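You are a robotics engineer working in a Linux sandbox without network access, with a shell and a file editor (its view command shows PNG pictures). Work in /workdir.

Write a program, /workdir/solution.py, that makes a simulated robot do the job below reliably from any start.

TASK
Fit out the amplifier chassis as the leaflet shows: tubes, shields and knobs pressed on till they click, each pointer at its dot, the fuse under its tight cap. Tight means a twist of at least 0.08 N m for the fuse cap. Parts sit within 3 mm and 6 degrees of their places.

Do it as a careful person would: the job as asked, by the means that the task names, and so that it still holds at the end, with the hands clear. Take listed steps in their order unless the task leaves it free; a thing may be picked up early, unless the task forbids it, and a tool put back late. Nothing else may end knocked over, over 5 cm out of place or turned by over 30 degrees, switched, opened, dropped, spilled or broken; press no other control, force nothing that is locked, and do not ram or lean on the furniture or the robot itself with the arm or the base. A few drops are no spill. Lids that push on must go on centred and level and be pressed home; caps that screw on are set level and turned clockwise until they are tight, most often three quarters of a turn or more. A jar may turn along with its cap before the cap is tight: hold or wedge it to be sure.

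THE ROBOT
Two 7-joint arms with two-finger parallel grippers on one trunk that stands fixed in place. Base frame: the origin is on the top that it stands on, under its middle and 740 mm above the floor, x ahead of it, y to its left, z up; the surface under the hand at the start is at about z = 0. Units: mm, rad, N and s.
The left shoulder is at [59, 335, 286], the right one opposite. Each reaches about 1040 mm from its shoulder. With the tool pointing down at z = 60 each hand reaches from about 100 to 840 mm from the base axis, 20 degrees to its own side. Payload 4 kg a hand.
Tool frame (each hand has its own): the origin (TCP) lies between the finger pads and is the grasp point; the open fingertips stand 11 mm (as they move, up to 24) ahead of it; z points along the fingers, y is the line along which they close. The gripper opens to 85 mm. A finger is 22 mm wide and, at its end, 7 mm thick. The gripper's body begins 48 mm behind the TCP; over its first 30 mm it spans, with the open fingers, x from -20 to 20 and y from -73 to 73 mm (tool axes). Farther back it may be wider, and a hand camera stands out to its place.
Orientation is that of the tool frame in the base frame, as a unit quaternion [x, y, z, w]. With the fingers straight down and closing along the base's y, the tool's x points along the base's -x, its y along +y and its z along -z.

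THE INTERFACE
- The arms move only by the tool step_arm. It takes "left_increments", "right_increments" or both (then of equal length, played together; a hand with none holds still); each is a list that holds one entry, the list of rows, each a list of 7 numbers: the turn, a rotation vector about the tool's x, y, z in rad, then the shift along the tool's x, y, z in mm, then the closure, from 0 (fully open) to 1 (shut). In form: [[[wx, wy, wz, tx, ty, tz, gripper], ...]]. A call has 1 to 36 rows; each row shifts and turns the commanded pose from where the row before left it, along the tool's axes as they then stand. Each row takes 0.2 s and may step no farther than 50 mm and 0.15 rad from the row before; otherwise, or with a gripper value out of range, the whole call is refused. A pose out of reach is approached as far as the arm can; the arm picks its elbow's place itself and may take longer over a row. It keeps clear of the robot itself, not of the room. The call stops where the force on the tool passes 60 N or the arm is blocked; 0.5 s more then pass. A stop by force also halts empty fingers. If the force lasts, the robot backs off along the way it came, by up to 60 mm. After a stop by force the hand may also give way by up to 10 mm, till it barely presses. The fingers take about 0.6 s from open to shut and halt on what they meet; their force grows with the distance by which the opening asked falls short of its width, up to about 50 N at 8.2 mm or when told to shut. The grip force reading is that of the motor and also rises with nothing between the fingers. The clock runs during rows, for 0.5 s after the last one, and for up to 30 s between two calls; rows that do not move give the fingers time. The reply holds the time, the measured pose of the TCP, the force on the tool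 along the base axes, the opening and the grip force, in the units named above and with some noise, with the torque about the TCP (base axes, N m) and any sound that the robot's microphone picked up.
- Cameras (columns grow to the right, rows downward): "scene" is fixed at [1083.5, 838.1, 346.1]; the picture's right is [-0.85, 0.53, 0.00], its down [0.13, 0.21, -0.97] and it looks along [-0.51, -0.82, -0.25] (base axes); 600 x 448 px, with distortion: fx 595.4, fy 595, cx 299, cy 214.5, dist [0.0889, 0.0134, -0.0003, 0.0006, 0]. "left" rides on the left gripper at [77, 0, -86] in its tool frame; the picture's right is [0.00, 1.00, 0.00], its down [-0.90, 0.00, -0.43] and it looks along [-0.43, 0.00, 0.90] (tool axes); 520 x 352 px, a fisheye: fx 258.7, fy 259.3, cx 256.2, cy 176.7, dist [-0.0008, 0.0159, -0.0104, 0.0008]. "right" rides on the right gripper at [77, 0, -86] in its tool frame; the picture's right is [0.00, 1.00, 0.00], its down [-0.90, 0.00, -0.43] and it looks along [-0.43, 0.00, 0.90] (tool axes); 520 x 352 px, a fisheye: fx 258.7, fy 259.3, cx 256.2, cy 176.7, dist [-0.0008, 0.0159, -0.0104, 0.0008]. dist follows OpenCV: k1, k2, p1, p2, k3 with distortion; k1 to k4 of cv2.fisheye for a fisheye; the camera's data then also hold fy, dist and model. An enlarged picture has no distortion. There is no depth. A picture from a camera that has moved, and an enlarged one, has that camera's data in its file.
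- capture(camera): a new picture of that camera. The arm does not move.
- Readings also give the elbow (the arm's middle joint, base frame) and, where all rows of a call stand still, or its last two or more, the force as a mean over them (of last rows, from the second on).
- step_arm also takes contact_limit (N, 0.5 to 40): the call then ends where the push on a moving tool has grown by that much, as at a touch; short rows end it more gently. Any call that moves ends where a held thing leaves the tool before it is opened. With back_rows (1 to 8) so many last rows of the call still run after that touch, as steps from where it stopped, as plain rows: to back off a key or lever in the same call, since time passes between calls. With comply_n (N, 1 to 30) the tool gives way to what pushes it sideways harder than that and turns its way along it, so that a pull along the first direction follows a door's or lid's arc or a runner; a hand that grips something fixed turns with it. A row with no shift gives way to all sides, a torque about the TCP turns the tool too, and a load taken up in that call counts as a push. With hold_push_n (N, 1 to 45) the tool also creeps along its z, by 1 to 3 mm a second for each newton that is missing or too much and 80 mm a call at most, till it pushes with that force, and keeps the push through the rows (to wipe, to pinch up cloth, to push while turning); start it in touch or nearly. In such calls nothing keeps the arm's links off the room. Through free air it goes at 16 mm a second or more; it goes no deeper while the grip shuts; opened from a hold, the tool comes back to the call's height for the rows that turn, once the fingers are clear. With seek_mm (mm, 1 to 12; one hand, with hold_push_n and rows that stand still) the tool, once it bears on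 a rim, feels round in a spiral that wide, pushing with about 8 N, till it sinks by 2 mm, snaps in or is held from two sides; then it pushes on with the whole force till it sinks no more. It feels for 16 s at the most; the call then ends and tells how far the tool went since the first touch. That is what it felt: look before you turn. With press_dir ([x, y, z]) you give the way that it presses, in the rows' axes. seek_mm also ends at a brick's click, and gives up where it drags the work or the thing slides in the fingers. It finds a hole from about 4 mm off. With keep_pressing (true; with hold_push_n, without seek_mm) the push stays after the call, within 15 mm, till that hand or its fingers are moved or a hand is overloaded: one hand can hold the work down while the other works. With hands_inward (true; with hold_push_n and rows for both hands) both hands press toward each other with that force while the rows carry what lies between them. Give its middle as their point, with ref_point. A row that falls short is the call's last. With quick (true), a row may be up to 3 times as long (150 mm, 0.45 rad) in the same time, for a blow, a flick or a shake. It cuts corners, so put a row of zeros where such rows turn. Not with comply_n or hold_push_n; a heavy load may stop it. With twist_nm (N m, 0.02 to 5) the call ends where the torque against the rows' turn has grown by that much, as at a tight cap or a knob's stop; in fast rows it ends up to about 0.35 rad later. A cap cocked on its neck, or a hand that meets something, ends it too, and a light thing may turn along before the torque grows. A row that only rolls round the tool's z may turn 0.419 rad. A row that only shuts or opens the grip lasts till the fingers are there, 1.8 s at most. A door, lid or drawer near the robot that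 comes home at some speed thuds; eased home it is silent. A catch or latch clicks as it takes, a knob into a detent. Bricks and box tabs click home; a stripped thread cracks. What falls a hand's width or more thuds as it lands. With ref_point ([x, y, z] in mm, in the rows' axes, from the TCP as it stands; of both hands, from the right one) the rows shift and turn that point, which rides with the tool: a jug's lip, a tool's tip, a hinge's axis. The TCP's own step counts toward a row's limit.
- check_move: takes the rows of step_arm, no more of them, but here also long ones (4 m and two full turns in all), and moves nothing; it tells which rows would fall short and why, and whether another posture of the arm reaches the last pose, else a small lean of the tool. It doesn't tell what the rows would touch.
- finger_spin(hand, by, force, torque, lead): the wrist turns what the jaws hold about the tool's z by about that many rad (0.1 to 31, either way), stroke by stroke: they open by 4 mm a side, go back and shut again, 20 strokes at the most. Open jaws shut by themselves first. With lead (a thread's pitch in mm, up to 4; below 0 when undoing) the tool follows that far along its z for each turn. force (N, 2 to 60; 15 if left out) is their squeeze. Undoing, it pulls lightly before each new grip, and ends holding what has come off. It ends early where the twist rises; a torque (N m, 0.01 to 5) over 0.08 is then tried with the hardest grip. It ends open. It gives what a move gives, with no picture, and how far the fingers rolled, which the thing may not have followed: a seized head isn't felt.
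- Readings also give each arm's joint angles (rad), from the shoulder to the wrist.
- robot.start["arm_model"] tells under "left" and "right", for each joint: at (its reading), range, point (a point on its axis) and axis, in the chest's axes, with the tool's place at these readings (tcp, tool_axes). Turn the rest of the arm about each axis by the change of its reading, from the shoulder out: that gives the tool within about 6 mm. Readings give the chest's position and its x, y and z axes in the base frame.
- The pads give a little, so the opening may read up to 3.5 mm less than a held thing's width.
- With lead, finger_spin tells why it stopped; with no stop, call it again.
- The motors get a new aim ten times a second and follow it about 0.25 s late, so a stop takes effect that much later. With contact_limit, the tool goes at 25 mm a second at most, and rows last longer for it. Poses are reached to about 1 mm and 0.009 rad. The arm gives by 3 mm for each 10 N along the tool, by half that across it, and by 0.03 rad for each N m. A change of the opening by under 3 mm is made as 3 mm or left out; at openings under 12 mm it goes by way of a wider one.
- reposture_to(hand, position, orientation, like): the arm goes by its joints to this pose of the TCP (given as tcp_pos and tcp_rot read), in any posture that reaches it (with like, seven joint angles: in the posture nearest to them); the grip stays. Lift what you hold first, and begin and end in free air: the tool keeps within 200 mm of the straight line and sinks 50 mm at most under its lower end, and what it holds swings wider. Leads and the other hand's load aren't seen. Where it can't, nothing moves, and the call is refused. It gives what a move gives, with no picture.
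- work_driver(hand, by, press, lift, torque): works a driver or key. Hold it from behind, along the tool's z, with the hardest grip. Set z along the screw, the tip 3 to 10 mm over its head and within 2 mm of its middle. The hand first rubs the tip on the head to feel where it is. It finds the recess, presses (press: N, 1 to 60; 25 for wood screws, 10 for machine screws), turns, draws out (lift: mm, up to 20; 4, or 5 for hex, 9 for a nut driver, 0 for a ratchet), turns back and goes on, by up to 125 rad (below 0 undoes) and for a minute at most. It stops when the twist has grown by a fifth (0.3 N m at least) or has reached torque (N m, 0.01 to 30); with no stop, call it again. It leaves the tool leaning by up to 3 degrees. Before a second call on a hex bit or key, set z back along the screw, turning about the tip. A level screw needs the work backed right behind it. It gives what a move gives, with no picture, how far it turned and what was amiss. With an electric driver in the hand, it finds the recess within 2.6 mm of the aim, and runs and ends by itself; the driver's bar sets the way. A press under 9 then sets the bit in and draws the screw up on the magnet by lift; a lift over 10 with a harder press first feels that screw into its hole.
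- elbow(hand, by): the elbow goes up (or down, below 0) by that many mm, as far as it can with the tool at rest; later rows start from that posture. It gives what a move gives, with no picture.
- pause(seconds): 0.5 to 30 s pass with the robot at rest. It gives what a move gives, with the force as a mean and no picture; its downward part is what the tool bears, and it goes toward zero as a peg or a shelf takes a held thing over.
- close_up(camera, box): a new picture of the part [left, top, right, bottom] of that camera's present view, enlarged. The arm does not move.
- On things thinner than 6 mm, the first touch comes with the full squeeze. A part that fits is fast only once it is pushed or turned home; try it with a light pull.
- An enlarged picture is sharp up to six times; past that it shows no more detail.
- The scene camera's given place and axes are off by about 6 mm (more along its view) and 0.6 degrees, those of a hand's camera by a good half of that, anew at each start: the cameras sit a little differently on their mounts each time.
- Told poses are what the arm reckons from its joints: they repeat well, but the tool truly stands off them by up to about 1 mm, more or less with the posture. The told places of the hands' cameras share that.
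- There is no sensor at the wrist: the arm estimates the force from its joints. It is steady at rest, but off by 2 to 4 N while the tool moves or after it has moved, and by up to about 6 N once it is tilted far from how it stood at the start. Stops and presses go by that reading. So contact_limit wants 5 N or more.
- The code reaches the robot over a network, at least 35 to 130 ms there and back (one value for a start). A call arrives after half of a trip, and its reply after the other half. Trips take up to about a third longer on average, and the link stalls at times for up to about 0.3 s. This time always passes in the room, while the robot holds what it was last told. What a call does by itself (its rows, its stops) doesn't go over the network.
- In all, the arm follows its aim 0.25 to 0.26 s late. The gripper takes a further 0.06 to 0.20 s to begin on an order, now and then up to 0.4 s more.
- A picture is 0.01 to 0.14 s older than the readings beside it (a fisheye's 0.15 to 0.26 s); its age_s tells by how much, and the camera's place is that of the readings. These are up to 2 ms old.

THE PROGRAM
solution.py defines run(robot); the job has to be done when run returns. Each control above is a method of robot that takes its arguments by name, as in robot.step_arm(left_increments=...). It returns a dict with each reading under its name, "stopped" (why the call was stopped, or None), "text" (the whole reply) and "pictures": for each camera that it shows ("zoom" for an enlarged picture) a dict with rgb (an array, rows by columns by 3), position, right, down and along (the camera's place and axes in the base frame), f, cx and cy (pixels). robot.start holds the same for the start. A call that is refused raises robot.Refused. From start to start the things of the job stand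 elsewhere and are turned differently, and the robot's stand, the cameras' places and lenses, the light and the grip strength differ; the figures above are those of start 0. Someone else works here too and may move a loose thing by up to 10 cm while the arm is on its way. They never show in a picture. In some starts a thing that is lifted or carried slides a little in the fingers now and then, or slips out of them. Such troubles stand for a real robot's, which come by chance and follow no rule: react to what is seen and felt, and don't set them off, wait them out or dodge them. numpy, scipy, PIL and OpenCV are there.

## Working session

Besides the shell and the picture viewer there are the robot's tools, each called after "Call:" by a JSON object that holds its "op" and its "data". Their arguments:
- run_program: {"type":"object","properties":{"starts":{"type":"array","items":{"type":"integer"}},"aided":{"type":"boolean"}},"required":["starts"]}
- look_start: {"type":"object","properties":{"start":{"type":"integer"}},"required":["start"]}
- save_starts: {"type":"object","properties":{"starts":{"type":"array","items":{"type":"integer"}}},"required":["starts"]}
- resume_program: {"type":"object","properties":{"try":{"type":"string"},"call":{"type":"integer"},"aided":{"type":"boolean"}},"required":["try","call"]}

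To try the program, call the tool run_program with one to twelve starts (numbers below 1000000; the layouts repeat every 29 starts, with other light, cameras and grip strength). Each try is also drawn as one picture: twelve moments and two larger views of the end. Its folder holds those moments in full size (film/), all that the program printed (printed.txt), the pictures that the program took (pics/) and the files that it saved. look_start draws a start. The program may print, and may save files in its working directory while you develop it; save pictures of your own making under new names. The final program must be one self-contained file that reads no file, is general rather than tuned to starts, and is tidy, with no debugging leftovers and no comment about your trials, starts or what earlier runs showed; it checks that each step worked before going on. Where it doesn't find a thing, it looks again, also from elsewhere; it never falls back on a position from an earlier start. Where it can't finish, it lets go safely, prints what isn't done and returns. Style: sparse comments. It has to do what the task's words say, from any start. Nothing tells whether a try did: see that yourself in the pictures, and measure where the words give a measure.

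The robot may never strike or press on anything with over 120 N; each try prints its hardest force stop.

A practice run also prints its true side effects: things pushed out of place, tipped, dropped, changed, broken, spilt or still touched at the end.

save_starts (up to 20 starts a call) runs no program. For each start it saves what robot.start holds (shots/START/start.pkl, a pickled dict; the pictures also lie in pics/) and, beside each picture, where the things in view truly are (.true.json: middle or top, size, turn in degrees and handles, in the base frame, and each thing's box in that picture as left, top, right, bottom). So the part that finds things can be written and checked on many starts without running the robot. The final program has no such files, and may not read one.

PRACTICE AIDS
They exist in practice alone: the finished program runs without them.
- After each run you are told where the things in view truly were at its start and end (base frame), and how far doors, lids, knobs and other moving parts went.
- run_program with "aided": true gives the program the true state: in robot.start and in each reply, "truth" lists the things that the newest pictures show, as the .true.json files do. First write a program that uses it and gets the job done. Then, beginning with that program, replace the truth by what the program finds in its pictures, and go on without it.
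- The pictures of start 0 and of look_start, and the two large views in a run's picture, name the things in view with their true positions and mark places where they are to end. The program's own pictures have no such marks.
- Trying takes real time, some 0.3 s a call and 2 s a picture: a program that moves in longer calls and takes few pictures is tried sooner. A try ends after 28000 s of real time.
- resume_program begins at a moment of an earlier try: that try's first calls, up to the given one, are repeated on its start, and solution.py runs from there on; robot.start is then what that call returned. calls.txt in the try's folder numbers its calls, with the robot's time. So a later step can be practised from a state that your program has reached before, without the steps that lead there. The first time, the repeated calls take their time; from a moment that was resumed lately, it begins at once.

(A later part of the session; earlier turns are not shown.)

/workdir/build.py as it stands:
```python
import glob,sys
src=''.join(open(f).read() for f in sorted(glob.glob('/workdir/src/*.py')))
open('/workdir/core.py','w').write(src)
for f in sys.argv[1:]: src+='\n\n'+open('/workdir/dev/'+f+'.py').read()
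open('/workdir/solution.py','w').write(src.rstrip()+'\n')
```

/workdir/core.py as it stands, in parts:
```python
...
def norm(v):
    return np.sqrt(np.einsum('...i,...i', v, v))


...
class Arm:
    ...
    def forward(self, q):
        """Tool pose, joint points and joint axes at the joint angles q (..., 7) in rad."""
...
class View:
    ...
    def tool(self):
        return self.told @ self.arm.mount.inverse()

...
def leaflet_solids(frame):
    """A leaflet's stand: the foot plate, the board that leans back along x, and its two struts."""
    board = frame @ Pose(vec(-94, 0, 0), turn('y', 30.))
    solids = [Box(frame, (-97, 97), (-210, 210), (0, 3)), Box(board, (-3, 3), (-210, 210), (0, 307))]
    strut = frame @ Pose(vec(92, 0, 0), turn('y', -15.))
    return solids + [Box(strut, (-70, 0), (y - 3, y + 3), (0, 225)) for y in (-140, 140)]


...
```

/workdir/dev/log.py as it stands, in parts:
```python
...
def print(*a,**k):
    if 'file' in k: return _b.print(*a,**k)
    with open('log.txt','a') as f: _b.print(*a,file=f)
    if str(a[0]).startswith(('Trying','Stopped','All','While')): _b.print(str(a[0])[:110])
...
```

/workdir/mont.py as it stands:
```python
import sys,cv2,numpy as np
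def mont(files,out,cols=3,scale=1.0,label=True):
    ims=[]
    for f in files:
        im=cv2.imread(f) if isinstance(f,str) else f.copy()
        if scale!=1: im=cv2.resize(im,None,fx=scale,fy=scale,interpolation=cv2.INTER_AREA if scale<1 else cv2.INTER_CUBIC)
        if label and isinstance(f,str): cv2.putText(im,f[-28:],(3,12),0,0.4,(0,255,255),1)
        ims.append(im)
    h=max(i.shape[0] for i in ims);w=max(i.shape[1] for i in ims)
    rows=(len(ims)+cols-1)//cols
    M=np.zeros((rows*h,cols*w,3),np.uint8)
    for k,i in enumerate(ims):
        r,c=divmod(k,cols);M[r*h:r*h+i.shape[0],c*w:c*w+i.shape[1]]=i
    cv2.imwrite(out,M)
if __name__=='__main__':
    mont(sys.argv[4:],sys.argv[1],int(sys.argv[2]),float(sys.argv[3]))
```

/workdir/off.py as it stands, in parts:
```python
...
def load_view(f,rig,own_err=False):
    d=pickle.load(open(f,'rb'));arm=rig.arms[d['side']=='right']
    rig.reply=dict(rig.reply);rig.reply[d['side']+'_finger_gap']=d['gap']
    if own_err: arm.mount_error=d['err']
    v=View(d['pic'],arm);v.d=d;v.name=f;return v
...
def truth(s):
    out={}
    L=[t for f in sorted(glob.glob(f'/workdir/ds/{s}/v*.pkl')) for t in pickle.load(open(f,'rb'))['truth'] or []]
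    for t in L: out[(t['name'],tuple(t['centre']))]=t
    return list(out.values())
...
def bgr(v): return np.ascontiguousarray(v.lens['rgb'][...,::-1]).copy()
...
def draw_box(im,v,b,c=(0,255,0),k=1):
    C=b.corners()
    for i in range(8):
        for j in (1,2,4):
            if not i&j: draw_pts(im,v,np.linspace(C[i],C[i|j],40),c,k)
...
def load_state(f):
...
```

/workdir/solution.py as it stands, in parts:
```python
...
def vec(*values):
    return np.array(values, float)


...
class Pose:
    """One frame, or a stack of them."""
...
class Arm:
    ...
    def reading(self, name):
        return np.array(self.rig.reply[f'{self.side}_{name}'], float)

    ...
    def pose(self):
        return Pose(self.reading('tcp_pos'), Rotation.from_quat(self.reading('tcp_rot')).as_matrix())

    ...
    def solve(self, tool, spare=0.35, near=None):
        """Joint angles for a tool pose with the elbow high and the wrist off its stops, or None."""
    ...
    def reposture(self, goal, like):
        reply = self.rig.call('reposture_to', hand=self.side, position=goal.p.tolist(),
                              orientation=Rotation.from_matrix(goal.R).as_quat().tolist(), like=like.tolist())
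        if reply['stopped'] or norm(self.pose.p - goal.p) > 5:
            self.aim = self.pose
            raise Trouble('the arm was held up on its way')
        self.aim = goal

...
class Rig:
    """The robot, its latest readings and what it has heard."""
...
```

View /workdir/runs/038_start294/film.png

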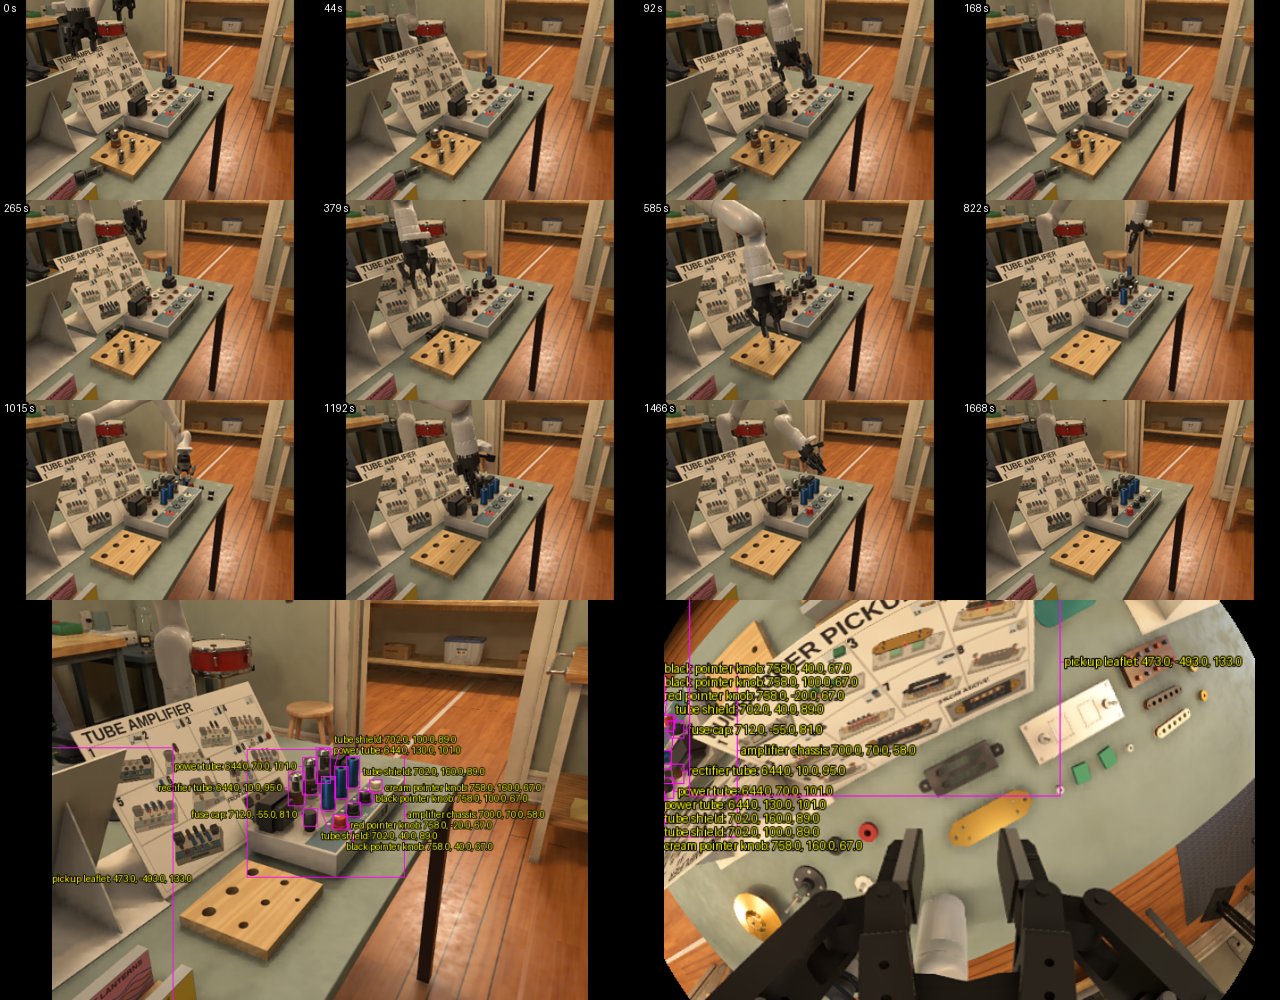

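```bash
cd /workdir && export OMP_NUM_THREADS=1 OPENBLAS_NUM_THREADS=1; ls runs/038_start294/film; sed -n 1,400p runs/038_start294/moves.txt | awk '$1>=125 && $1<=215' | cut -c1-190; python3 - <<'E'
from off import *
F=load_state(sorted(glob.glob('runs/038_start294/s0*.pkl'))[0])
for l in F.bench.leaflets: print(l.p,l.yaw)
for s in (4,): print([t for t in truth(s) if 'leaf' in t['name']])
E
```

```text
00_0s.png
01_44s.png
02_92s.png
03_168s.png
04_265s.png
05_379s.png
06_585s.png
07_822s.png
08_1015s.png
09_1192s.png
10_1466s.png
11_1668s.png
125 step r 215.6 [643.9, 9.4, 117.1] e [2.0, 0.7, 21.3] F [-6.2, -2.3, 28.8] Mz 0.0 gap 28.9 q [0.5, 0.9, -0.0, 1.0, -0.1, 1.1, 0.7]  ['heard: snap']
126 step r 217.7 [643.9, 9.4, 117.1] e [0.0, 0.0, 0.0] F [3.2, 3.6, 2.0] Mz -0.06 gap 28.9 q [0.5, 0.9, -0.0, 1.0, -0.1, 1.1, 0.7]  
127 step r 218.7 [643.9, 9.5, 117.1] e [0.0, 0.1, 0.0] F [3.3, 3.7, 1.9] Mz -0.03 gap 28.9 q [0.5, 0.9, -0.0, 1.0, -0.1, 1.1, 0.7]  
128 step r 219.9 [643.0, 9.0, 117.0] e [-0.9, -0.4, -0.1] F [0.2, 1.4, 2.6] Mz -0.13 gap 41.1 q [0.5, 0.9, -0.0, 1.0, -0.1, 1.1, 0.7]  
129 step r 223.3 [643.3, 8.9, 178.5] e [-0.6, -0.5, 0.4] F [-0.5, -0.5, -1.1] Mz -0.03 gap 41.1 q [0.5, 0.9, -0.0, 0.9, -0.1, 1.2, 0.7]  
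130 repo r 226.5 [639.3, -370.1, 150.9] e [-0.3, -0.6, -0.1] F [-1.9, 1.0, 1.3] Mz 0.01 gap 41.1 q [-0.1, 0.7, 0.0, 1.3, -0.0, 1.0, 0.0] ('dq', 0.01) 
131 step r 227.3 [639.4, -369.1, 150.7] e [-0.2, 0.4, -0.3] F [-1.5, 0.9, 1.4] Mz 0.01 gap 41.1 q [-0.1, 0.7, 0.0, 1.3, -0.0, 1.0, 0.0]  
133 repo r 231.0 [675.5, -361.1, 153.4] e [-0.4, 0.6, -0.2] F [1.6, 1.2, 1.7] Mz -0.08 gap 41.1 q [0.0, 1.0, -0.0, 0.8, 0.2, 1.5, 0.9] ('dq', 0.02) 
134 step r 231.8 [675.4, -361.5, 153.5] e [-0.5, 0.2, -0.1] F [1.7, 1.1, 1.4] Mz -0.08 gap 41.1 q [0.0, 1.0, -0.0, 0.8, 0.2, 1.5, 0.9]  
136 step r 238.7 [675.4, -361.5, 153.5] e [-0.5, 0.2, -0.1] F [1.7, 1.1, 1.5] Mz -0.07 gap 41.1 q [0.0, 1.0, -0.0, 0.8, 0.2, 1.5, 0.9]  
137 repo r 241.6 [666.2, -370.2, 82.0] e [-0.1, -0.1, -0.3] F [0.7, 1.8, 0.7] Mz -0.2 gap 41.1 q [0.0, 0.8, -0.0, 1.4, 0.2, 0.8, 0.9] ('dq', 0.02) 
138 step r 242.4 [666.3, -370.2, 82.1] e [0.0, -0.1, -0.2] F [0.9, 1.8, 0.8] Mz -0.19 gap 41.1 q [0.0, 0.8, -0.0, 1.4, 0.2, 0.8, 0.9]  
140 step r 245.1 [665.7, -371.0, 35.5] e [-0.6, -0.9, 0.2] F [0.2, 1.6, 2.7] Mz -0.19 gap 41.1 q [0.0, 0.9, 0.0, 1.4, 0.2, 0.7, 0.9]  
141 step r 246.2 [665.9, -370.5, 32.2] e [-0.4, -0.4, -0.1] F [0.2, 0.6, 1.4] Mz 0.06 gap 41.1 q [0.0, 0.9, 0.0, 1.4, 0.2, 0.7, 0.9]  
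142 step r 247.2 [666.8, -370.1, 32.6] e [0.3, -0.4, 0.2] F [-0.2, 1.2, 0.9] Mz 0.0 gap 41.1 q [0.0, 0.9, 0.0, 1.4, 0.2, 0.7, 0.9]  
143 step r 248.2 [665.8, -369.8, 32.3] e [-0.4, -0.1, 0.1] F [-0.7, -1.3, 1.8] Mz -0.13 gap 41.1 q [0.0, 0.9, 0.0, 1.4, 0.2, 0.7, 0.9]  
144 step r 249.2 [665.7, -369.8, 31.9] e [-0.8, 0.1, -0.4] F [-0.7, -1.2, 1.8] Mz -0.12 gap 41.1 q [0.0, 0.9, 0.0, 1.4, 0.2, 0.7, 0.9]  
145 step r 250.3 [666.5, -370.1, 32.3] e [-0.4, -0.0, -0.3] F [-0.7, 0.0, 2.4] Mz -0.08 gap 41.1 q [0.0, 0.9, 0.0, 1.4, 0.2, 0.7, 0.9]  
146 step r 251.3 [666.7, -370.2, 32.6] e [-0.2, -0.1, 0.0] F [-0.4, -0.1, 2.9] Mz -0.05 gap 29.2 q [0.0, 0.9, 0.0, 1.4, 0.2, 0.7, 0.9]  
147 step r 254.3 [665.8, -370.0, 82.2] e [-1.1, 0.1, -0.4] F [0.0, 0.4, -1.2] Mz -0.14 gap 29.2 q [0.0, 0.8, 0.0, 1.4, 0.2, 0.8, 0.9]  
148 repo r 260.3 [585.1, -3.8, 301.5] e [-0.3, 0.4, 0.8] F [0.8, 0.5, -0.6] Mz -0.23 gap 29.2 q [0.6, 0.6, -0.0, 1.0, 0.2, 1.3, 0.7] ('dq', 0.02) 
149 repo r 262.8 [258.4, 154.5, 512.7] e [0.0, 0.4, 0.0] F [1.4, -0.2, -0.2] Mz -0.08 gap 29.2 q [1.3, 0.4, -0.0, 0.7, 0.2, 1.8, 0.5] ('dq', 0.03) 
150 repo r 265.0 [419.6, 317.7, 245.8] e [-0.1, 0.4, -0.2] F [-1.4, 0.5, 1.5] Mz -0.05 gap 29.2 q [1.1, 1.0, -0.0, 0.5, 0.2, 1.4, 0.5] ('dq', 0.04) 
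151 repo r 266.4 [388.6, 309.5, 82.1] e [-0.2, 0.2, -0.4] F [-1.0, -0.4, 0.9] Mz -0.29 gap 29.2 q [1.2, 1.2, -0.0, 0.6, 0.2, 1.3, 0.5] ('dq', 0.03) 
152 step r 267.2 [388.9, 309.5, 82.3] e [0.1, 0.2, -0.2] F [-1.2, -0.5, 1.1] Mz -0.2 gap 29.2 q [1.2, 1.2, -0.0, 0.6, 0.2, 1.3, 0.5]  
153 step r 268.7 [389.0, 309.4, 42.3] e [0.2, 0.1, -0.2] F [0.5, 0.5, 2.4] Mz -0.11 gap 29.2 q [1.2, 1.2, -0.0, 0.7, 0.2, 1.2, 0.5]  
154 step r 270.7 [388.7, 309.5, 32.6] e [-0.1, 0.2, 3.1] F [0.5, -1.4, 6.2] Mz -0.13 gap 29.2 q [1.2, 1.2, -0.0, 0.7, 0.2, 1.2, 0.5]  
155 step r 271.7 [387.9, 309.2, 32.5] e [-0.8, -0.3, -0.1] F [0.9, -0.7, 3.0] Mz -0.03 gap 29.2 q [1.2, 1.2, -0.0, 0.7, 0.2, 1.2, 0.5]  
156 step r 272.9 [388.3, 309.7, 32.5] e [-0.4, 0.2, -0.1] F [-0.3, -1.7, 2.8] Mz -0.08 gap 41.1 q [1.2, 1.2, -0.0, 0.7, 0.2, 1.2, 0.5]  
157 step r 275.8 [388.0, 309.1, 82.8] e [-0.7, -0.4, 0.2] F [0.0, -1.1, 0.5] Mz -0.12 gap 41.1 q [1.2, 1.2, -0.0, 0.6, 0.2, 1.3, 0.5]  
158 repo r 278.3 [375.2, 254.9, 282.3] e [0.2, -0.2, 0.3] F [0.7, -0.3, 0.8] Mz 0.06 gap 41.1 q [1.2, 0.9, -0.0, 0.6, 0.2, 1.6, 0.6] ('dq', 0.04) 
159 repo r 280.7 [236.9, 106.7, 611.8] e [-0.5, -0.1, -0.2] F [0.1, 0.9, 1.0] Mz -0.07 gap 41.1 q [1.3, 0.2, -0.0, 0.7, 0.2, 1.8, 0.5] ('dq', 0.02) 
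160 repo r 284.0 [460.8, -218.6, 524.1] e [0.1, -0.4, 0.4] F [0.5, 0.7, 0.4] Mz 0.03 gap 41.1 q [0.3, 0.1, -0.0, 1.1, 0.1, 1.6, 0.3] ('dq', 0.01) 
161 repo r 287.2 [329.5, -520.1, 419.9] e [-0.5, -0.1, -0.1] F [1.0, 0.1, 0.8] Mz 0.13 gap 41.1 q [-0.6, -0.1, 0.0, 1.6, -0.0, 1.5, 0.1] ('dq', 0.04) 
162 step r 288.1 [329.6, -519.8, 420.1] e [-0.4, 0.2, 0.1] F [1.4, 0.3, 1.0] Mz 0.13 gap 41.1 q [-0.6, -0.1, 0.0, 1.6, -0.0, 1.5, 0.1]  
163 repo l 291.3 [360.9, 307.7, 151.6] e [-0.5, -1.0, -0.1] F [1.4, -0.6, 0.2] Mz -0.12 gap 85.1 q [0.0, 0.2, -0.0, 2.3, 0.0, 0.6, -0.0] ('dq', 0.04) 
164 step l 292.1 [361.3, 307.9, 152.0] e [-0.1, -0.8, 0.3] F [1.4, -0.7, 0.2] Mz -0.13 gap 85.1 q [0.0, 0.2, -0.0, 2.3, 0.0, 0.6, -0.0]  
166 repo l 300.5 [335.7, 411.3, 157.6] e [-0.1, -0.3, -0.1] F [1.3, -1.8, -2.8] Mz -0.2 gap 85.1 q [-0.9, 0.4, -0.0, 2.2, -0.7, 1.0, 2.5] ('dq', 0.02) 
167 step l 301.3 [335.7, 411.2, 157.5] e [-0.1, -0.4, -0.2] F [1.3, -1.8, -2.8] Mz -0.21 gap 85.1 q [-0.9, 0.4, -0.0, 2.2, -0.7, 1.0, 2.5]  
169 step l 305.9 [335.7, 411.2, 157.5] e [-0.1, -0.4, -0.2] F [1.3, -1.9, -2.8] Mz -0.19 gap 40.7 q [-0.9, 0.4, -0.0, 2.2, -0.7, 1.0, 2.5]  
170 repo l 308.4 [390.6, 321.4, 77.1] e [0.2, -0.2, 0.2] F [-2.1, -2.9, -3.8] Mz -0.29 gap 40.7 q [-1.0, 1.0, -0.4, 2.0, -0.7, 0.9, 2.7] ('dq', 0.01) 
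171 step l 309.2 [390.3, 321.6, 77.2] e [-0.1, 0.0, 0.3] F [-2.1, -2.9, -3.8] Mz -0.29 gap 40.7 q [-1.0, 1.0, -0.4, 2.0, -0.7, 0.9, 2.7]  
173 step l 312.0 [390.6, 321.6, 29.6] e [0.2, 0.0, -0.3] F [-0.5, -3.3, -2.0] Mz -0.27 gap 40.7 q [-1.0, 1.1, -0.4, 2.0, -0.6, 0.9, 2.8]  
174 step l 313.0 [390.5, 321.6, 27.0] e [0.1, 0.0, 0.1] F [-0.9, -3.5, -2.4] Mz -0.42 gap 40.7 q [-1.0, 1.1, -0.4, 2.0, -0.6, 0.9, 2.8]  
175 step l 314.2 [390.5, 321.6, 27.0] e [0.1, 0.0, 0.1] F [-0.9, -3.4, -2.0] Mz -0.34 gap 28.5 q [-1.0, 1.1, -0.4, 2.0, -0.6, 0.9, 2.8]  
176 step l 317.2 [390.3, 321.6, 76.8] e [-0.1, 0.0, -0.1] F [1.3, -3.0, -3.7] Mz -0.42 gap 28.5 q [-1.0, 1.0, -0.4, 2.0, -0.6, 0.9, 2.7]  
177 repo l 330.9 [560.9, 80.3, 419.0] e [0.1, 0.1, -0.0] F [0.4, -0.1, -2.5] Mz -0.03 gap 28.5 q [0.2, 0.7, 0.0, 0.7, -0.6, 1.9, -1.5] ('dq', 0.03) 
178 repo l 333.2 [647.9, 80.1, 148.2] e [0.1, -0.1, -0.8] F [-0.9, -1.7, -1.7] Mz -0.18 gap 28.5 q [0.2, 1.0, -0.0, 0.9, -0.5, 1.4, -1.2] ('dq', 0.01) 
179 step l 334.1 [647.9, 80.2, 148.6] e [0.1, -0.0, -0.4] F [-0.9, -1.7, -1.8] Mz -0.18 gap 28.5 q [0.2, 1.0, -0.0, 0.9, -0.5, 1.4, -1.2]  
181 step l 335.7 [647.8, 79.9, 128.2] e [0.0, -0.3, -0.3] F [0.0, -1.4, -0.7] Mz -0.36 gap 28.5 q [0.2, 1.0, -0.0, 0.9, -0.5, 1.3, -1.2]  
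182 step l 336.7 [647.9, 80.2, 128.8] e [0.1, -0.0, 0.3] F [0.0, -1.4, -0.8] Mz -0.36 gap 28.5 q [0.2, 1.0, -0.0, 0.9, -0.5, 1.3, -1.2]  
183 step l 339.1 [648.4, 80.6, 112.3] e [0.6, 0.4, 2.6] F [0.0, 0.4, 2.7] Mz -0.11 gap 28.5 q [0.2, 1.0, -0.0, 0.9, -0.5, 1.3, -1.2]  
184 step l 340.4 [648.5, 80.6, 112.2] e [0.7, 0.4, 7.0] F [-2.8, 2.0, 10.2] Mz -0.16 gap 28.5 q [0.2, 1.0, -0.0, 0.9, -0.5, 1.3, -1.2]  
185 step l 341.6 [648.2, 80.6, 112.1] e [1.0, 0.0, 11.4] F [-2.5, 1.7, 15.0] Mz -0.1 gap 28.5 q [0.2, 1.0, -0.0, 1.0, -0.5, 1.3, -1.2]  
186 step l 342.8 [648.0, 80.3, 111.1] e [1.3, -0.5, 14.9] F [-3.4, 2.7, 20.8] Mz -0.22 gap 28.5 q [0.2, 1.0, -0.0, 0.9, -0.5, 1.3, -1.2]  ['heard: snap']
187 step l 344.4 [648.0, 80.3, 111.1] e [0.0, 0.0, 0.0] F [1.1, 0.1, 0.1] Mz 0.03 gap 28.5 q [0.2, 1.0, -0.0, 0.9, -0.5, 1.3, -1.2]  
188 step l 345.5 [648.0, 80.2, 111.1] e [0.0, -0.1, 0.0] F [1.8, 0.2, -0.3] Mz 0.15 gap 28.5 q [0.2, 1.0, -0.0, 0.9, -0.5, 1.3, -1.2]  
189 step l 346.5 [647.9, 80.2, 111.1] e [-0.1, -0.1, 0.0] F [-0.1, 0.6, -1.4] Mz -0.2 gap 41.1 q [0.2, 1.0, -0.0, 1.0, -0.5, 1.3, -1.2]  
190 step l 350.5 [648.5, 80.4, 190.9] e [0.5, 0.1, 0.8] F [-0.2, -1.3, -2.1] Mz 0.1 gap 41.1 q [0.2, 1.0, 0.0, 0.8, -0.5, 1.5, -1.3]  
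191 repo l 355.8 [329.4, 520.0, 419.9] e [-0.6, 0.0, -0.1] F [0.2, 0.8, 0.1] Mz -0.02 gap 41.1 q [-0.6, -0.1, 0.0, 1.6, -0.0, 1.5, 0.1] ('dq', 0.02) 
192 step l 356.6 [329.8, 519.9, 419.9] e [-0.2, -0.1, -0.1] F [0.3, 0.7, 0.2] Mz -0.02 gap 41.1 q [-0.6, -0.1, 0.0, 1.6, -0.0, 1.5, 0.1]  
193 repo r 359.8 [600.2, -175.7, 243.2] e [0.3, 0.1, -0.5] F [-0.2, 0.9, 1.8] Mz -0.1 gap 41.1 q [0.3, 0.7, -0.0, 1.0, 0.0, 1.5, 0.0] ('dq', 0.01) 
194 repo r 361.3 [599.9, -176.3, 153.7] e [-0.0, -0.5, 0.0] F [0.9, 0.0, 1.2] Mz -0.22 gap 41.1 q [0.3, 0.8, -0.0, 1.2, 0.0, 1.2, 0.0] ('dq', 0.01) 
195 step r 362.1 [599.9, -176.3, 154.1] e [-0.0, -0.5, 0.4] F [0.9, 0.0, 1.0] Mz -0.2 gap 41.1 q [0.3, 0.8, -0.0, 1.2, 0.0, 1.2, 0.0]  
197 repo r 366.7 [545.6, -139.7, 323.4] e [-0.6, 0.1, -0.4] F [0.6, -1.8, 1.3] Mz 0.04 gap 41.1 q [0.6, 0.4, 0.0, 1.4, 0.3, 1.2, -1.1] ('dq', 0.03) 
198 repo r 368.6 [546.1, -139.5, 183.6] e [-0.1, 0.3, -0.2] F [1.1, -1.3, 0.0] Mz -0.06 gap 41.1 q [0.6, 0.5, 0.0, 1.7, 0.4, 0.8, -1.3] ('dq', 0.03) 
199 step r 369.4 [546.2, -139.5, 184.0] e [0.0, 0.3, 0.2] F [1.0, -1.2, 0.1] Mz -0.04 gap 41.1 q [0.6, 0.5, 0.0, 1.7, 0.4, 0.8, -1.3]  
201 step r 379.0 [546.1, -139.5, 183.9] e [-0.1, 0.3, 0.1] F [1.0, -1.3, 0.1] Mz -0.06 gap 41.1 q [0.6, 0.5, 0.0, 1.7, 0.4, 0.8, -1.3]  
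202 repo r 381.7 [546.1, -139.1, 384.8] e [0.1, -0.2, 0.6] F [-1.3, 0.4, -0.1] Mz -0.17 gap 41.1 q [0.6, 0.4, 0.0, 1.2, 0.3, 1.4, -1.1] ('dq', 0.0) 
203 repo r 390.2 [604.7, -137.2, 81.7] e [-0.1, -0.1, 0.2] F [1.9, 1.3, 1.5] Mz -0.13 gap 41.1 q [0.2, 0.8, -0.0, 1.4, -0.3, 0.9, 1.6] ('dq', 0.02) 
204 step r 391.1 [604.7, -137.2, 81.7] e [-0.1, -0.1, 0.2] F [1.9, 1.4, 1.6] Mz -0.13 gap 41.1 q [0.2, 0.8, -0.0, 1.4, -0.3, 0.9, 1.6]  
206 step r 393.8 [604.8, -137.4, 34.7] e [-0.0, -0.3, 0.2] F [0.0, 0.0, 0.8] Mz -0.23 gap 41.1 q [0.2, 0.9, -0.0, 1.4, -0.3, 0.8, 1.6]  
207 step r 394.8 [605.0, -137.3, 31.3] e [0.2, -0.2, -0.2] F [-0.5, 1.3, 2.3] Mz -0.06 gap 41.1 q [0.2, 0.9, -0.0, 1.4, -0.3, 0.8, 1.6]  
208 step r 396.1 [605.0, -137.3, 31.4] e [0.2, -0.2, -0.1] F [-0.6, 1.4, 2.1] Mz -0.06 gap 28.5 q [0.2, 0.9, -0.0, 1.4, -0.3, 0.8, 1.6]  
209 step r 399.1 [605.0, -137.4, 81.0] e [0.2, -0.3, -0.5] F [-0.3, -0.1, -2.2] Mz -0.14 gap 28.5 q [0.2, 0.8, -0.0, 1.4, -0.3, 0.9, 1.6]  
210 repo r 401.6 [604.1, -137.1, 221.5] e [-0.2, 0.3, 0.4] F [1.2, 1.5, -1.2] Mz -0.05 gap 28.5 q [0.2, 0.7, -0.0, 1.2, -0.2, 1.3, 1.5] ('dq', 0.02) 
211 repo r 405.8 [370.0, 241.0, 351.7] e [0.0, -0.4, 0.3] F [0.7, -0.5, -0.2] Mz -0.02 gap 28.5 q [1.0, 0.7, 0.0, 0.7, -0.1, 1.5, 0.4] ('dq', 0.03) 
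212 repo r 407.2 [369.4, 304.8, 280.6] e [-0.5, 0.5, -0.8] F [0.6, 0.7, 0.6] Mz -0.07 gap 28.5 q [1.1, 0.9, 0.0, 0.6, -0.1, 1.5, 0.3] ('dq', 0.03) 
213 repo r 409.0 [397.8, 344.9, 81.3] e [-0.2, -0.2, -0.1] F [-0.2, 0.7, 0.8] Mz -0.22 gap 28.5 q [1.1, 1.1, 0.0, 0.7, -0.1, 1.1, 0.4] ('dq', 0.01) 
214 step r 409.8 [397.7, 344.9, 81.7] e [-0.3, -0.2, 0.3] F [0.0, 0.7, 0.9] Mz -0.24 gap 28.5 q [1.1, 1.1, 0.0, 0.7, -0.1, 1.1, 0.4]  
215 step r 411.2 [397.7, 344.8, 41.0] e [-0.3, -0.3, -0.4] F [0.0, -1.1, 1.0] Mz -0.2 gap 28.5 q [1.1, 1.2, 0.0, 0.7, -0.1, 1.0, 0.4]  
[ 471.72 -429.08    0.  ] -0.4999999999999996
[459.   11.2   0. ] 179.5
[]
```

```bash
cd /workdir && export OMP_NUM_THREADS=1 OPENBLAS_NUM_THREADS=1; python3 - <<'E'
import cv2,glob
from mont import mont
fs=sorted(glob.glob('runs/038_start294/film/*.png'))
ims=[cv2.imread(f) for f in fs];print(ims[0].shape)
out=[]
for f,im in zip(fs[2:8],ims[2:8]):
    im=im.copy();cv2.putText(im,f.split('/')[-1],(5,20),0,.6,(255,255,255),2);out.append(im)
mont(out,'v/m.png',3,0.8)
E
```

```text
(400, 640, 3)
```

View /workdir/v/m.png

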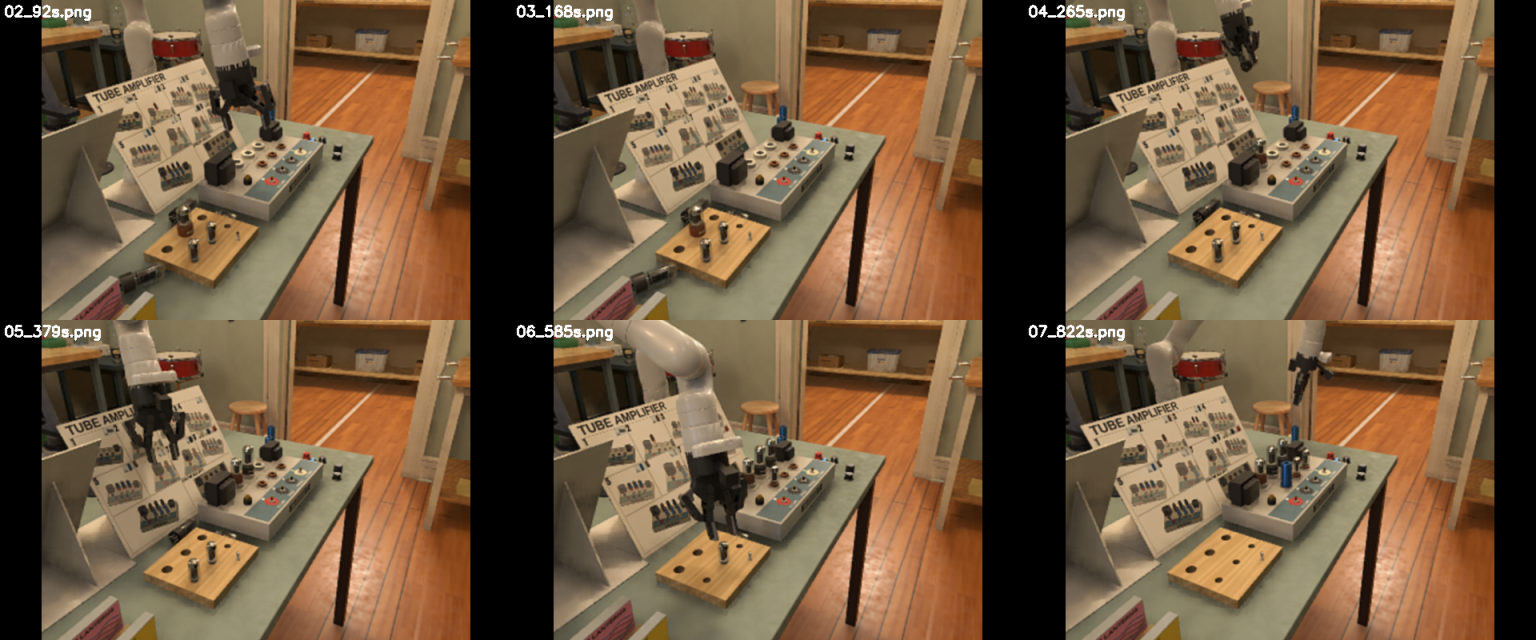

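```bash
cd /workdir && export OMP_NUM_THREADS=1 OPENBLAS_NUM_THREADS=1; ls runs/038_start294/s0*.pkl | head -5; python3 - <<'E'
from off import *
d='runs/038_start294'
S=sorted(glob.glob(d+'/s0*.pkl'))
F=load_state(S[2]);print(F.d['n'],F.d['call'])
b=F.bench;arm=F.rig.arms[0]
# model clearance on swings
def chk(a,c):
    a,c=np.array(a),np.array(c);q=np.linspace(a,c,30);tool,pts,_=arm.forward(q)
    L=leaflet_solids(b.leaflets[1])
    room=arm.room(tool,29,L,None,(pts[...,5,:],pts[...,3,:]))
    for t,r,p in zip(tool.p,room,pts): print(t.round(),round(r),p[5].round(),p[3].round())
    print('bulge',norm(tool.p-np.linspace(tool.p[0],tool.p[-1],30)).max())
chk([-1.0, 1.0, -0.4, 2.0, -0.6, 0.9, 2.7],[0.2, 0.7, 0.0, 0.7, -0.6, 1.9, -1.5])
ims=[]
for n in range(F.d['n']+1,F.d['n']+8):
    v=load_view(f'{d}/v{n:03d}.pkl',F.rig,True);im=bgr(v)
    for s in leaflet_solids(b.leaflets[1])[:2]: draw_box(im,v,s)
    cv2.putText(im,f"{n} {v.d['tag']}",(5,20),0,.6,(255,255,255),2);ims.append(cv2.resize(im,(400,400)))
mont(ims,'v/m.png',4,0.8)
E
grep -n "^17[6-8] " runs/038_start294/calls.txt | cut -c1-400
```

```text
runs/038_start294/s0092.pkl
runs/038_start294/s0129.pkl
runs/038_start294/s0157.pkl
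runs/038_start294/s0190.pkl
runs/038_start294/s0219.pkl
39 157
[388. 334.  58.] 20 [361. 593. 225.] [246. 630. 515.]
[401. 336.  60.] 20 [379. 593. 231.] [257. 620. 519.]
[414. 337.  64.] 20 [398. 593. 237.] [267. 610. 522.]
[428. 337.  68.] 20 [416. 591. 244.] [277. 599. 526.]
[441. 336.  74.] 20 [434. 589. 252.] [286. 588. 529.]
[455. 334.  80.] 20 [453. 585. 261.] [295. 577. 533.]
[468. 332.  87.] 20 [471. 581. 271.] [303. 565. 536.]
[481. 328.  95.] 20 [488. 575. 281.] [311. 553. 540.]
[493. 323. 104.] 20 [506. 567. 293.] [318. 541. 543.]
[505. 317. 113.] 20 [523. 559. 305.] [324. 528. 547.]
[517. 310. 123.] 20 [540. 550. 318.] [330. 516. 550.]
[527. 302. 134.] 20 [555. 539. 332.] [335. 503. 553.]
[538. 293. 146.] 20 [570. 527. 346.] [340. 490. 556.]
[547. 284. 159.] 20 [585. 514. 361.] [344. 477. 560.]
[555. 273. 172.] 20 [598. 500. 377.] [347. 464. 563.]
[563. 262. 185.] 20 [610. 485. 394.] [350. 451. 566.]
[569. 249. 199.] 20 [621. 469. 411.] [352. 438. 569.]
[574. 237. 214.] 20 [631. 452. 428.] [353. 425. 572.]
[578. 223. 228.] 20 [640. 434. 446.] [354. 412. 576.]
[581. 209. 244.] 20 [647. 416. 465.] [354. 399. 579.]
[583. 195. 259.] 20 [652. 397. 483.] [354. 387. 582.]
[584. 180. 275.] 20 [657. 377. 503.] [353. 374. 585.]
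[583. 165. 291.] 20 [659. 357. 522.] [352. 362. 588.]
[581. 150. 308.] 20 [660. 336. 542.] [350. 349. 591.]
[577. 135. 324.] 20 [659. 316. 562.] [347. 337. 594.]
[572. 120. 341.] 20 [657. 295. 581.] [344. 325. 596.]
[566. 105. 357.] 20 [652. 274. 601.] [340. 314. 599.]
[559.  91. 373.] 20 [646. 254. 622.] [336. 303. 602.]
[550.  76. 390.] 20 [639. 233. 641.] [332. 292. 605.]
[540.  63. 406.] 20 [629. 213. 661.] [327. 281. 608.]
bulge 129.32438271819066
176:176 317.2 s step_arm
177:177 330.9 s reposture_to
178:178 333.2 s reposture_to
```

View /workdir/v/m.png

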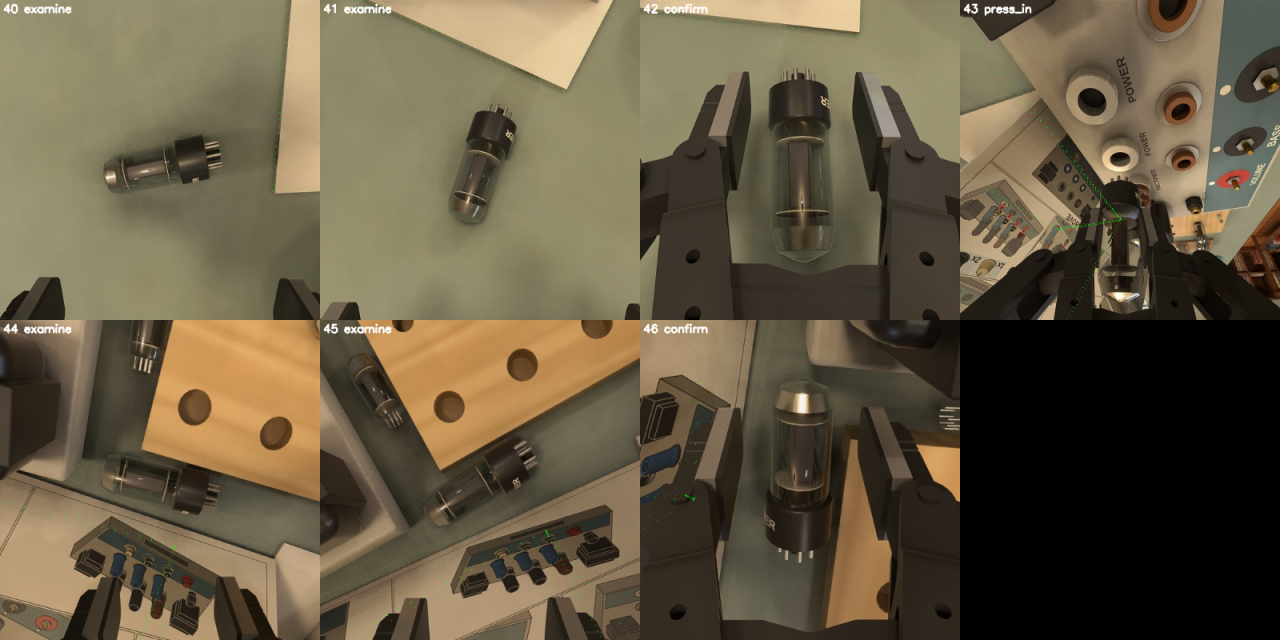

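```bash
cd /workdir && export OMP_NUM_THREADS=1 OPENBLAS_NUM_THREADS=1; cat > t58.py <<'E'
import re,glob,numpy as np,ast
rows=[]
for f in glob.glob('runs/03[48]_start*/moves.txt'):
    last={};pt=None;pn=None;pk=None
    for l in open(f):
        m=re.match(r'(\d+) (\w+) (\w) ([\d.]+) (\[.*?\]) e .* q (\[.*?\])',l)
        n,k,h,t=int(m[1]),m[2],m[3],float(m[4]);q=np.array(ast.literal_eval(m[6]));p=np.array(ast.literal_eval(m[5]))
        if k=='repo' and h in last and pn==n-1: rows.append((np.abs(q-last[h][0]).max(),t-pt,pk=='repo',np.linalg.norm(p-last[h][1]),np.abs(q-last[h][0]).argmax(),n,f[5:17],q-last[h][0]))
        last[h]=(q,p);pt,pn,pk=t,n,k
import cv2
im=np.full((600,900,3),255,'u1')
for r in rows:
    cv2.circle(im,(int(r[0]*160+np.random.uniform(-6,6))+10,590-int(r[1]*30)),2,(255,0,0) if r[2] else (0,0,255),-1)
for i in range(6): cv2.line(im,(10+160*i,0),(10+160*i,600),(200,200,200))
for i in range(0,20,2): cv2.line(im,(0,590-30*i),(900,590-30*i),(200,200,200))
cv2.imwrite('v/m.png',im)
for r in rows:
    if r[0]>3: print(r)
E
python3 t58.py | cut -c1-200 | head -40
```

```text
(np.float64(4.2), 13.300000000000011, False, np.float64(273.96404873632594), np.int64(6), 169, '038_start297', array([ 0.3, -0.3,  0. , -0.2,  0.4,  0.3, -4.2]))
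(np.float64(5.2), 17.5, False, np.float64(553.3667499949739), np.int64(6), 423, '038_start297', array([ 1. , -0.6,  0.1, -0.4,  0.4, -0.3, -5.2]))
(np.float64(4.1), 13.799999999999955, False, np.float64(426.7729255704958), np.int64(6), 231, '034_start33/', array([ 1. , -0.3,  0.4, -1.1, -0.2,  0.6, -4.1]))
(np.float64(4.5), 13.799999999999955, True, np.float64(146.952543360093), np.int64(6), 377, '034_start33/', array([-1.5,  0.1,  0. , -0.4, -1.5,  0.5,  4.5]))
(np.float64(4.800000000000001), 16.5, False, np.float64(433.5201956080016), np.int64(6), 385, '034_start33/', array([ 0.9, -0.4,  0.4, -0.7,  0.1,  0.1, -4.8]))
(np.float64(3.3), 11.0, False, np.float64(501.5980562163295), np.int64(6), 173, '038_start305', array([-0.7,  0. ,  0. , -0.8,  0.6,  0.8, -3.3]))
(np.float64(3.3), 10.5, True, np.float64(556.1195015462055), np.int64(6), 353, '038_start305', array([ 0.4,  0.9,  0.1,  0.1,  0.5, -0.4, -3.3]))
(np.float64(3.1), 9.800000000000011, True, np.float64(534.925882716475), np.int64(6), 167, '034_start24/', array([-0.8,  0.6, -0. ,  0.5, -1.1, -0.9,  3.1]))
(np.float64(3.7), 11.200000000000045, True, np.float64(567.676131257956), np.int64(6), 219, '034_start24/', array([-0.9,  1.4, -0.1, -0.3, -1. ,  0.1,  3.7]))
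(np.float64(3.4), 10.399999999999977, False, np.float64(77.71396270941278), np.int64(6), 362, '034_start24/', array([ 0.4,  0.3,  0. ,  0.2,  0.7,  0.1, -3.4]))
(np.float64(4.2), 13.699999999999989, False, np.float64(452.1403432563832), np.int64(6), 177, '038_start294', array([ 1.2, -0.3,  0.4, -1.3,  0. ,  1. , -4.2]))
(np.float64(4.2), 14.200000000000045, False, np.float64(420.48815678922523), np.int64(6), 238, '038_start294', array([ 1. , -0.4,  0.4, -1. , -0.1,  0.4, -4.2]))
(np.float64(3.3), 10.5, False, np.float64(78.36357572239797), np.int64(6), 361, '038_start294', array([-0.8,  0.6, -0.4, -0.2, -0.3,  0.2,  3.3]))
(np.float64(4.800000000000001), 16.399999999999977, False, np.float64(435.51396074064036), np.int64(6), 368, '038_start294', array([ 0.9, -0.4,  0.4, -0.7,  0.1,  0.1, -4.8]))
(np.float64(3.8), 11.999999999999972, True, np.float64(415.7773562857891), np.int64(6), 129, '038_start315', array([-0.8,  0.8, -0.1,  0.2, -1.1, -0.3,  3.8]))
```

View /workdir/v/m.png

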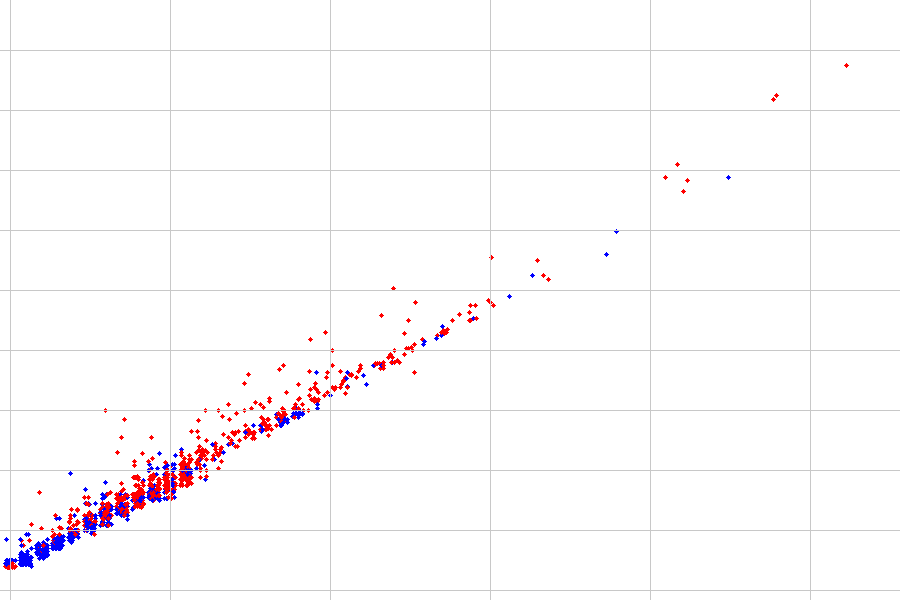

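```bash
cd /workdir && cat > dev/exp.py <<'E'
def run(robot):
    rig=Rig(robot);arm=rig.arms[0]
    a=arm.reading('joint angles');b=vec(0.2, 0.7, 0.0, 0.7, -0.6, 1.9, -1.5)
    T=arm.forward(b)[0];T=Pose(vec(560.9,80.3,419.0),T.R);b=arm.solve(T,0.2,b)
    print(a,b.round(3),arm.pose.p)
    N=NPIECES
    for i in range(1,N+1):
        q=a+(b-a)*i/N;t0=rig.reply['time']
        arm.reposture(arm.forward(q)[0],q);print(i,rig.reply['time']-t0,arm.reading('joint angles'),rig.reply['text'][-300:] if N==1 else '')
    robot.capture(camera='scene')
E
python3 build.py hooks exp && sed -i 's/NPIECES/1/' solution.py
```

```text
(no output)
```

Call:
{"op": "resume_program", "data": {"try": "038_start294", "call": 176, "aided": true}}

```text
start 294: the program crashed; ended at 319 s after 3 calls; force stops 0; side effects: amp power0 is still touched; picture: runs/039_start294/film.png
truly, at the start (base frame, mm): amplifier chassis middle [700.0, 70.0, 58.0], turned 90.0 degrees; cartridge fuse middle [772.0, -206.0, 22.0], turned 90.0 degrees; rectifier tube middle [665.0, -235.0, 48.0], turned 90.0 degrees; power tube middle [669.0, -369.0, 16.0], turned -13.0 degrees; power tube middle [608.0, -169.0, 16.0], turned 18.0 degrees; preamp tube middle [730.0, -293.0, 41.0], turned 90.0 degrees; preamp tube middle [730.0, -235.0, 41.0], turned 90.0 degrees; preamp tube middle [703.0, -138.0, 11.0], turned 93.0 degrees; tube shield middle [749.0, 295.0, 15.0], turned -62.0 degrees; tube shield middle [572.0, 348.0, 32.0], turned 98.0 degrees; tube shield middle [530.0, 451.0, 32.0], turned 55.0 degrees; fuse cap middle [819.0, 324.0, 12.0], turned 71.0 degrees; red pointer knob middle [695.0, 379.0, 9.0], turned 114.0 degrees; black pointer knob middle [830.0, 274.0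, 9.0], turned 82.0 degrees; black pointer knob middle [753.0, 370.0, 9.0], turned -163.0 degrees; cream pointer knob middle [647.0, 295.0, 9.0], turned -117.0 degrees
truly, at the end (base frame, mm): amplifier chassis middle [700.0, 70.0, 58.0], turned 90.0 degrees; cartridge fuse middle [772.0, -206.0, 22.0], turned 90.0 degrees; rectifier tube middle [644.0, 10.0, 95.0], turned 140.0 degrees; power tube middle [391.0, 311.0, 65.0], turned 22.0 degrees; power tube middle [608.0, -169.0, 16.0], turned 18.0 degrees; preamp tube middle [730.0, -293.0, 41.0], turned 90.0 degrees; preamp tube middle [730.0, -235.0, 41.0], turned 90.0 degrees; preamp tube middle [703.0, -138.0, 11.0], turned 93.0 degrees; tube shield middle [749.0, 295.0, 15.0], turned -62.0 degrees; tube shield middle [572.0, 348.0, 32.0], turned 98.0 degrees; tube shield middle [530.0, 451.0, 32.0], turned 55.0 degrees; fuse cap middle [819.0, 324.0, 12.0], turned 71.0 degrees; red pointer knob middle [695.0, 379.0, 9.0], turned 114.0 degrees; black pointer knob middle [830.0, 274.0, 9.0], turned 82.0 degrees; black pointer knob middle [753.0, 370.0, 9.0], turned -163.0 degrees; cream pointer knob middle [647.0, 295.0, 9.0], turned -117.0 degrees
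Traceback (most recent call last):
  File "solution.py", line 2056, in run
    print(a,b.round(3),arm.pose.p)
            ^^^^^^^
AttributeError: 'NoneType' object has no attribute 'round'
```

```bash
cd /workdir && sed -i 's/T=arm.forward(b)\[0\];T=Pose(vec(560.9,80.3,419.0),T.R);b=arm.solve(T,0.2,b)/b=vec(0.18,0.72,0.0,0.69,-0.6,1.86,-1.5);print(arm.forward(b)[0].p)/' dev/exp.py && python3 build.py hooks exp && sed -i 's/NPIECES/1/' solution.py
```

```text
(no output)
```

Call:
{"op": "resume_program", "data": {"try": "038_start294", "call": 176, "aided": true}}

```text
start 294: the program ran to its end; ended at 332 s after 5 calls; force stops 0; side effects: amp power0 is still touched; picture: runs/040_start294/film.png
truly, at the start (base frame, mm): amplifier chassis middle [700.0, 70.0, 58.0], turned 90.0 degrees; cartridge fuse middle [772.0, -206.0, 22.0], turned 90.0 degrees; rectifier tube middle [665.0, -235.0, 48.0], turned 90.0 degrees; power tube middle [669.0, -369.0, 16.0], turned -13.0 degrees; power tube middle [608.0, -169.0, 16.0], turned 18.0 degrees; preamp tube middle [730.0, -293.0, 41.0], turned 90.0 degrees; preamp tube middle [730.0, -235.0, 41.0], turned 90.0 degrees; preamp tube middle [703.0, -138.0, 11.0], turned 93.0 degrees; tube shield middle [749.0, 295.0, 15.0], turned -62.0 degrees; tube shield middle [572.0, 348.0, 32.0], turned 98.0 degrees; tube shield middle [530.0, 451.0, 32.0], turned 55.0 degrees; fuse cap middle [819.0, 324.0, 12.0], turned 71.0 degrees; red pointer knob middle [695.0, 379.0, 9.0], turned 114.0 degrees; black pointer knob middle [830.0, 274.0, 9.0], turned 82.0 degrees; black pointer knob middle [753.0, 370.0, 9.0], turned -163.0 degrees; cream pointer knob middle [647.0, 295.0, 9.0], turned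 -117.0 degrees
truly, at the end (base frame, mm): amplifier chassis middle [700.0, 70.0, 58.0], turned 90.0 degrees; cartridge fuse middle [772.0, -206.0, 22.0], turned 90.0 degrees; rectifier tube middle [644.0, 10.0, 95.0], turned 140.0 degrees; power tube middle [556.0, 56.0, 388.0], turned 76.0 degrees; power tube middle [608.0, -169.0, 16.0], turned 18.0 degrees; preamp tube middle [730.0, -293.0, 41.0], turned 90.0 degrees; preamp tube middle [730.0, -235.0, 41.0], turned 90.0 degrees; preamp tube middle [703.0, -138.0, 11.0], turned 93.0 degrees; tube shield middle [749.0, 295.0, 15.0], turned -62.0 degrees; tube shield middle [572.0, 348.0, 32.0], turned 98.0 degrees; tube shield middle [530.0, 451.0, 32.0], turned 55.0 degrees; fuse cap middle [819.0, 324.0, 12.0], turned 71.0 degrees; red pointer knob middle [695.0, 379.0, 9.0], turned 114.0 degrees; black pointer knob middle [830.0, 274.0, 9.0], turned 82.0 degrees; black pointer knob middle [753.0, 370.0, 9.0], turned -163.0 degrees; cream pointer knob middle [647.0, 295.0, 9.0], turned -117.0 degrees
[560.78312733  67.40240722 397.01677202]
[-1.035  1.018 -0.431  2.016 -0.644  0.934  2.709] [ 0.18  0.72  0.    0.69 -0.6   1.86 -1.5 ] [390.3 321.3  76.4]
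1 13.400000000000034 [ 0.185  0.719  0.021  0.693 -0.616  1.862 -1.491] .3, 0.2, 1.0]
right_moment: [0.14, 0.16, -0.13]
right_finger_gap: 41.1
right_grasp_force: 0.1
right_joint angles: [-0.588, -0.091, 0.042, 1.599, -0.014, 1.459, 0.108]
right_elbow: [26.1, -313.1, 705.0]
chest position: [-0.1, 0.1, 285.9]
chest axes: [[1.0, 0.0, 0.0], [0.0, 1.0, 0.0], [0.0, 0.0, 1.0]]
```

```bash
cd /workdir; python3 - <<'E'
import cv2,glob
from mont import mont
fs=sorted(glob.glob('runs/040_start294/film/*.png'));print(fs)
mont([cv2.imread(fs[0]),cv2.imread(fs[-1])],'v/m.png',2,0.8)
E
```

```text
['runs/040_start294/film/00_314s.png', 'runs/040_start294/film/01_314s.png', 'runs/040_start294/film/02_332s.png', 'runs/040_start294/film/03_332s.png', 'runs/040_start294/film/04_332s.png', 'runs/040_start294/film/05_332s.png', 'runs/040_start294/film/06_332s.png', 'runs/040_start294/film/07_332s.png', 'runs/040_start294/film/08_332s.png', 'runs/040_start294/film/09_332s.png', 'runs/040_start294/film/10_332s.png', 'runs/040_start294/film/11_332s.png']
```

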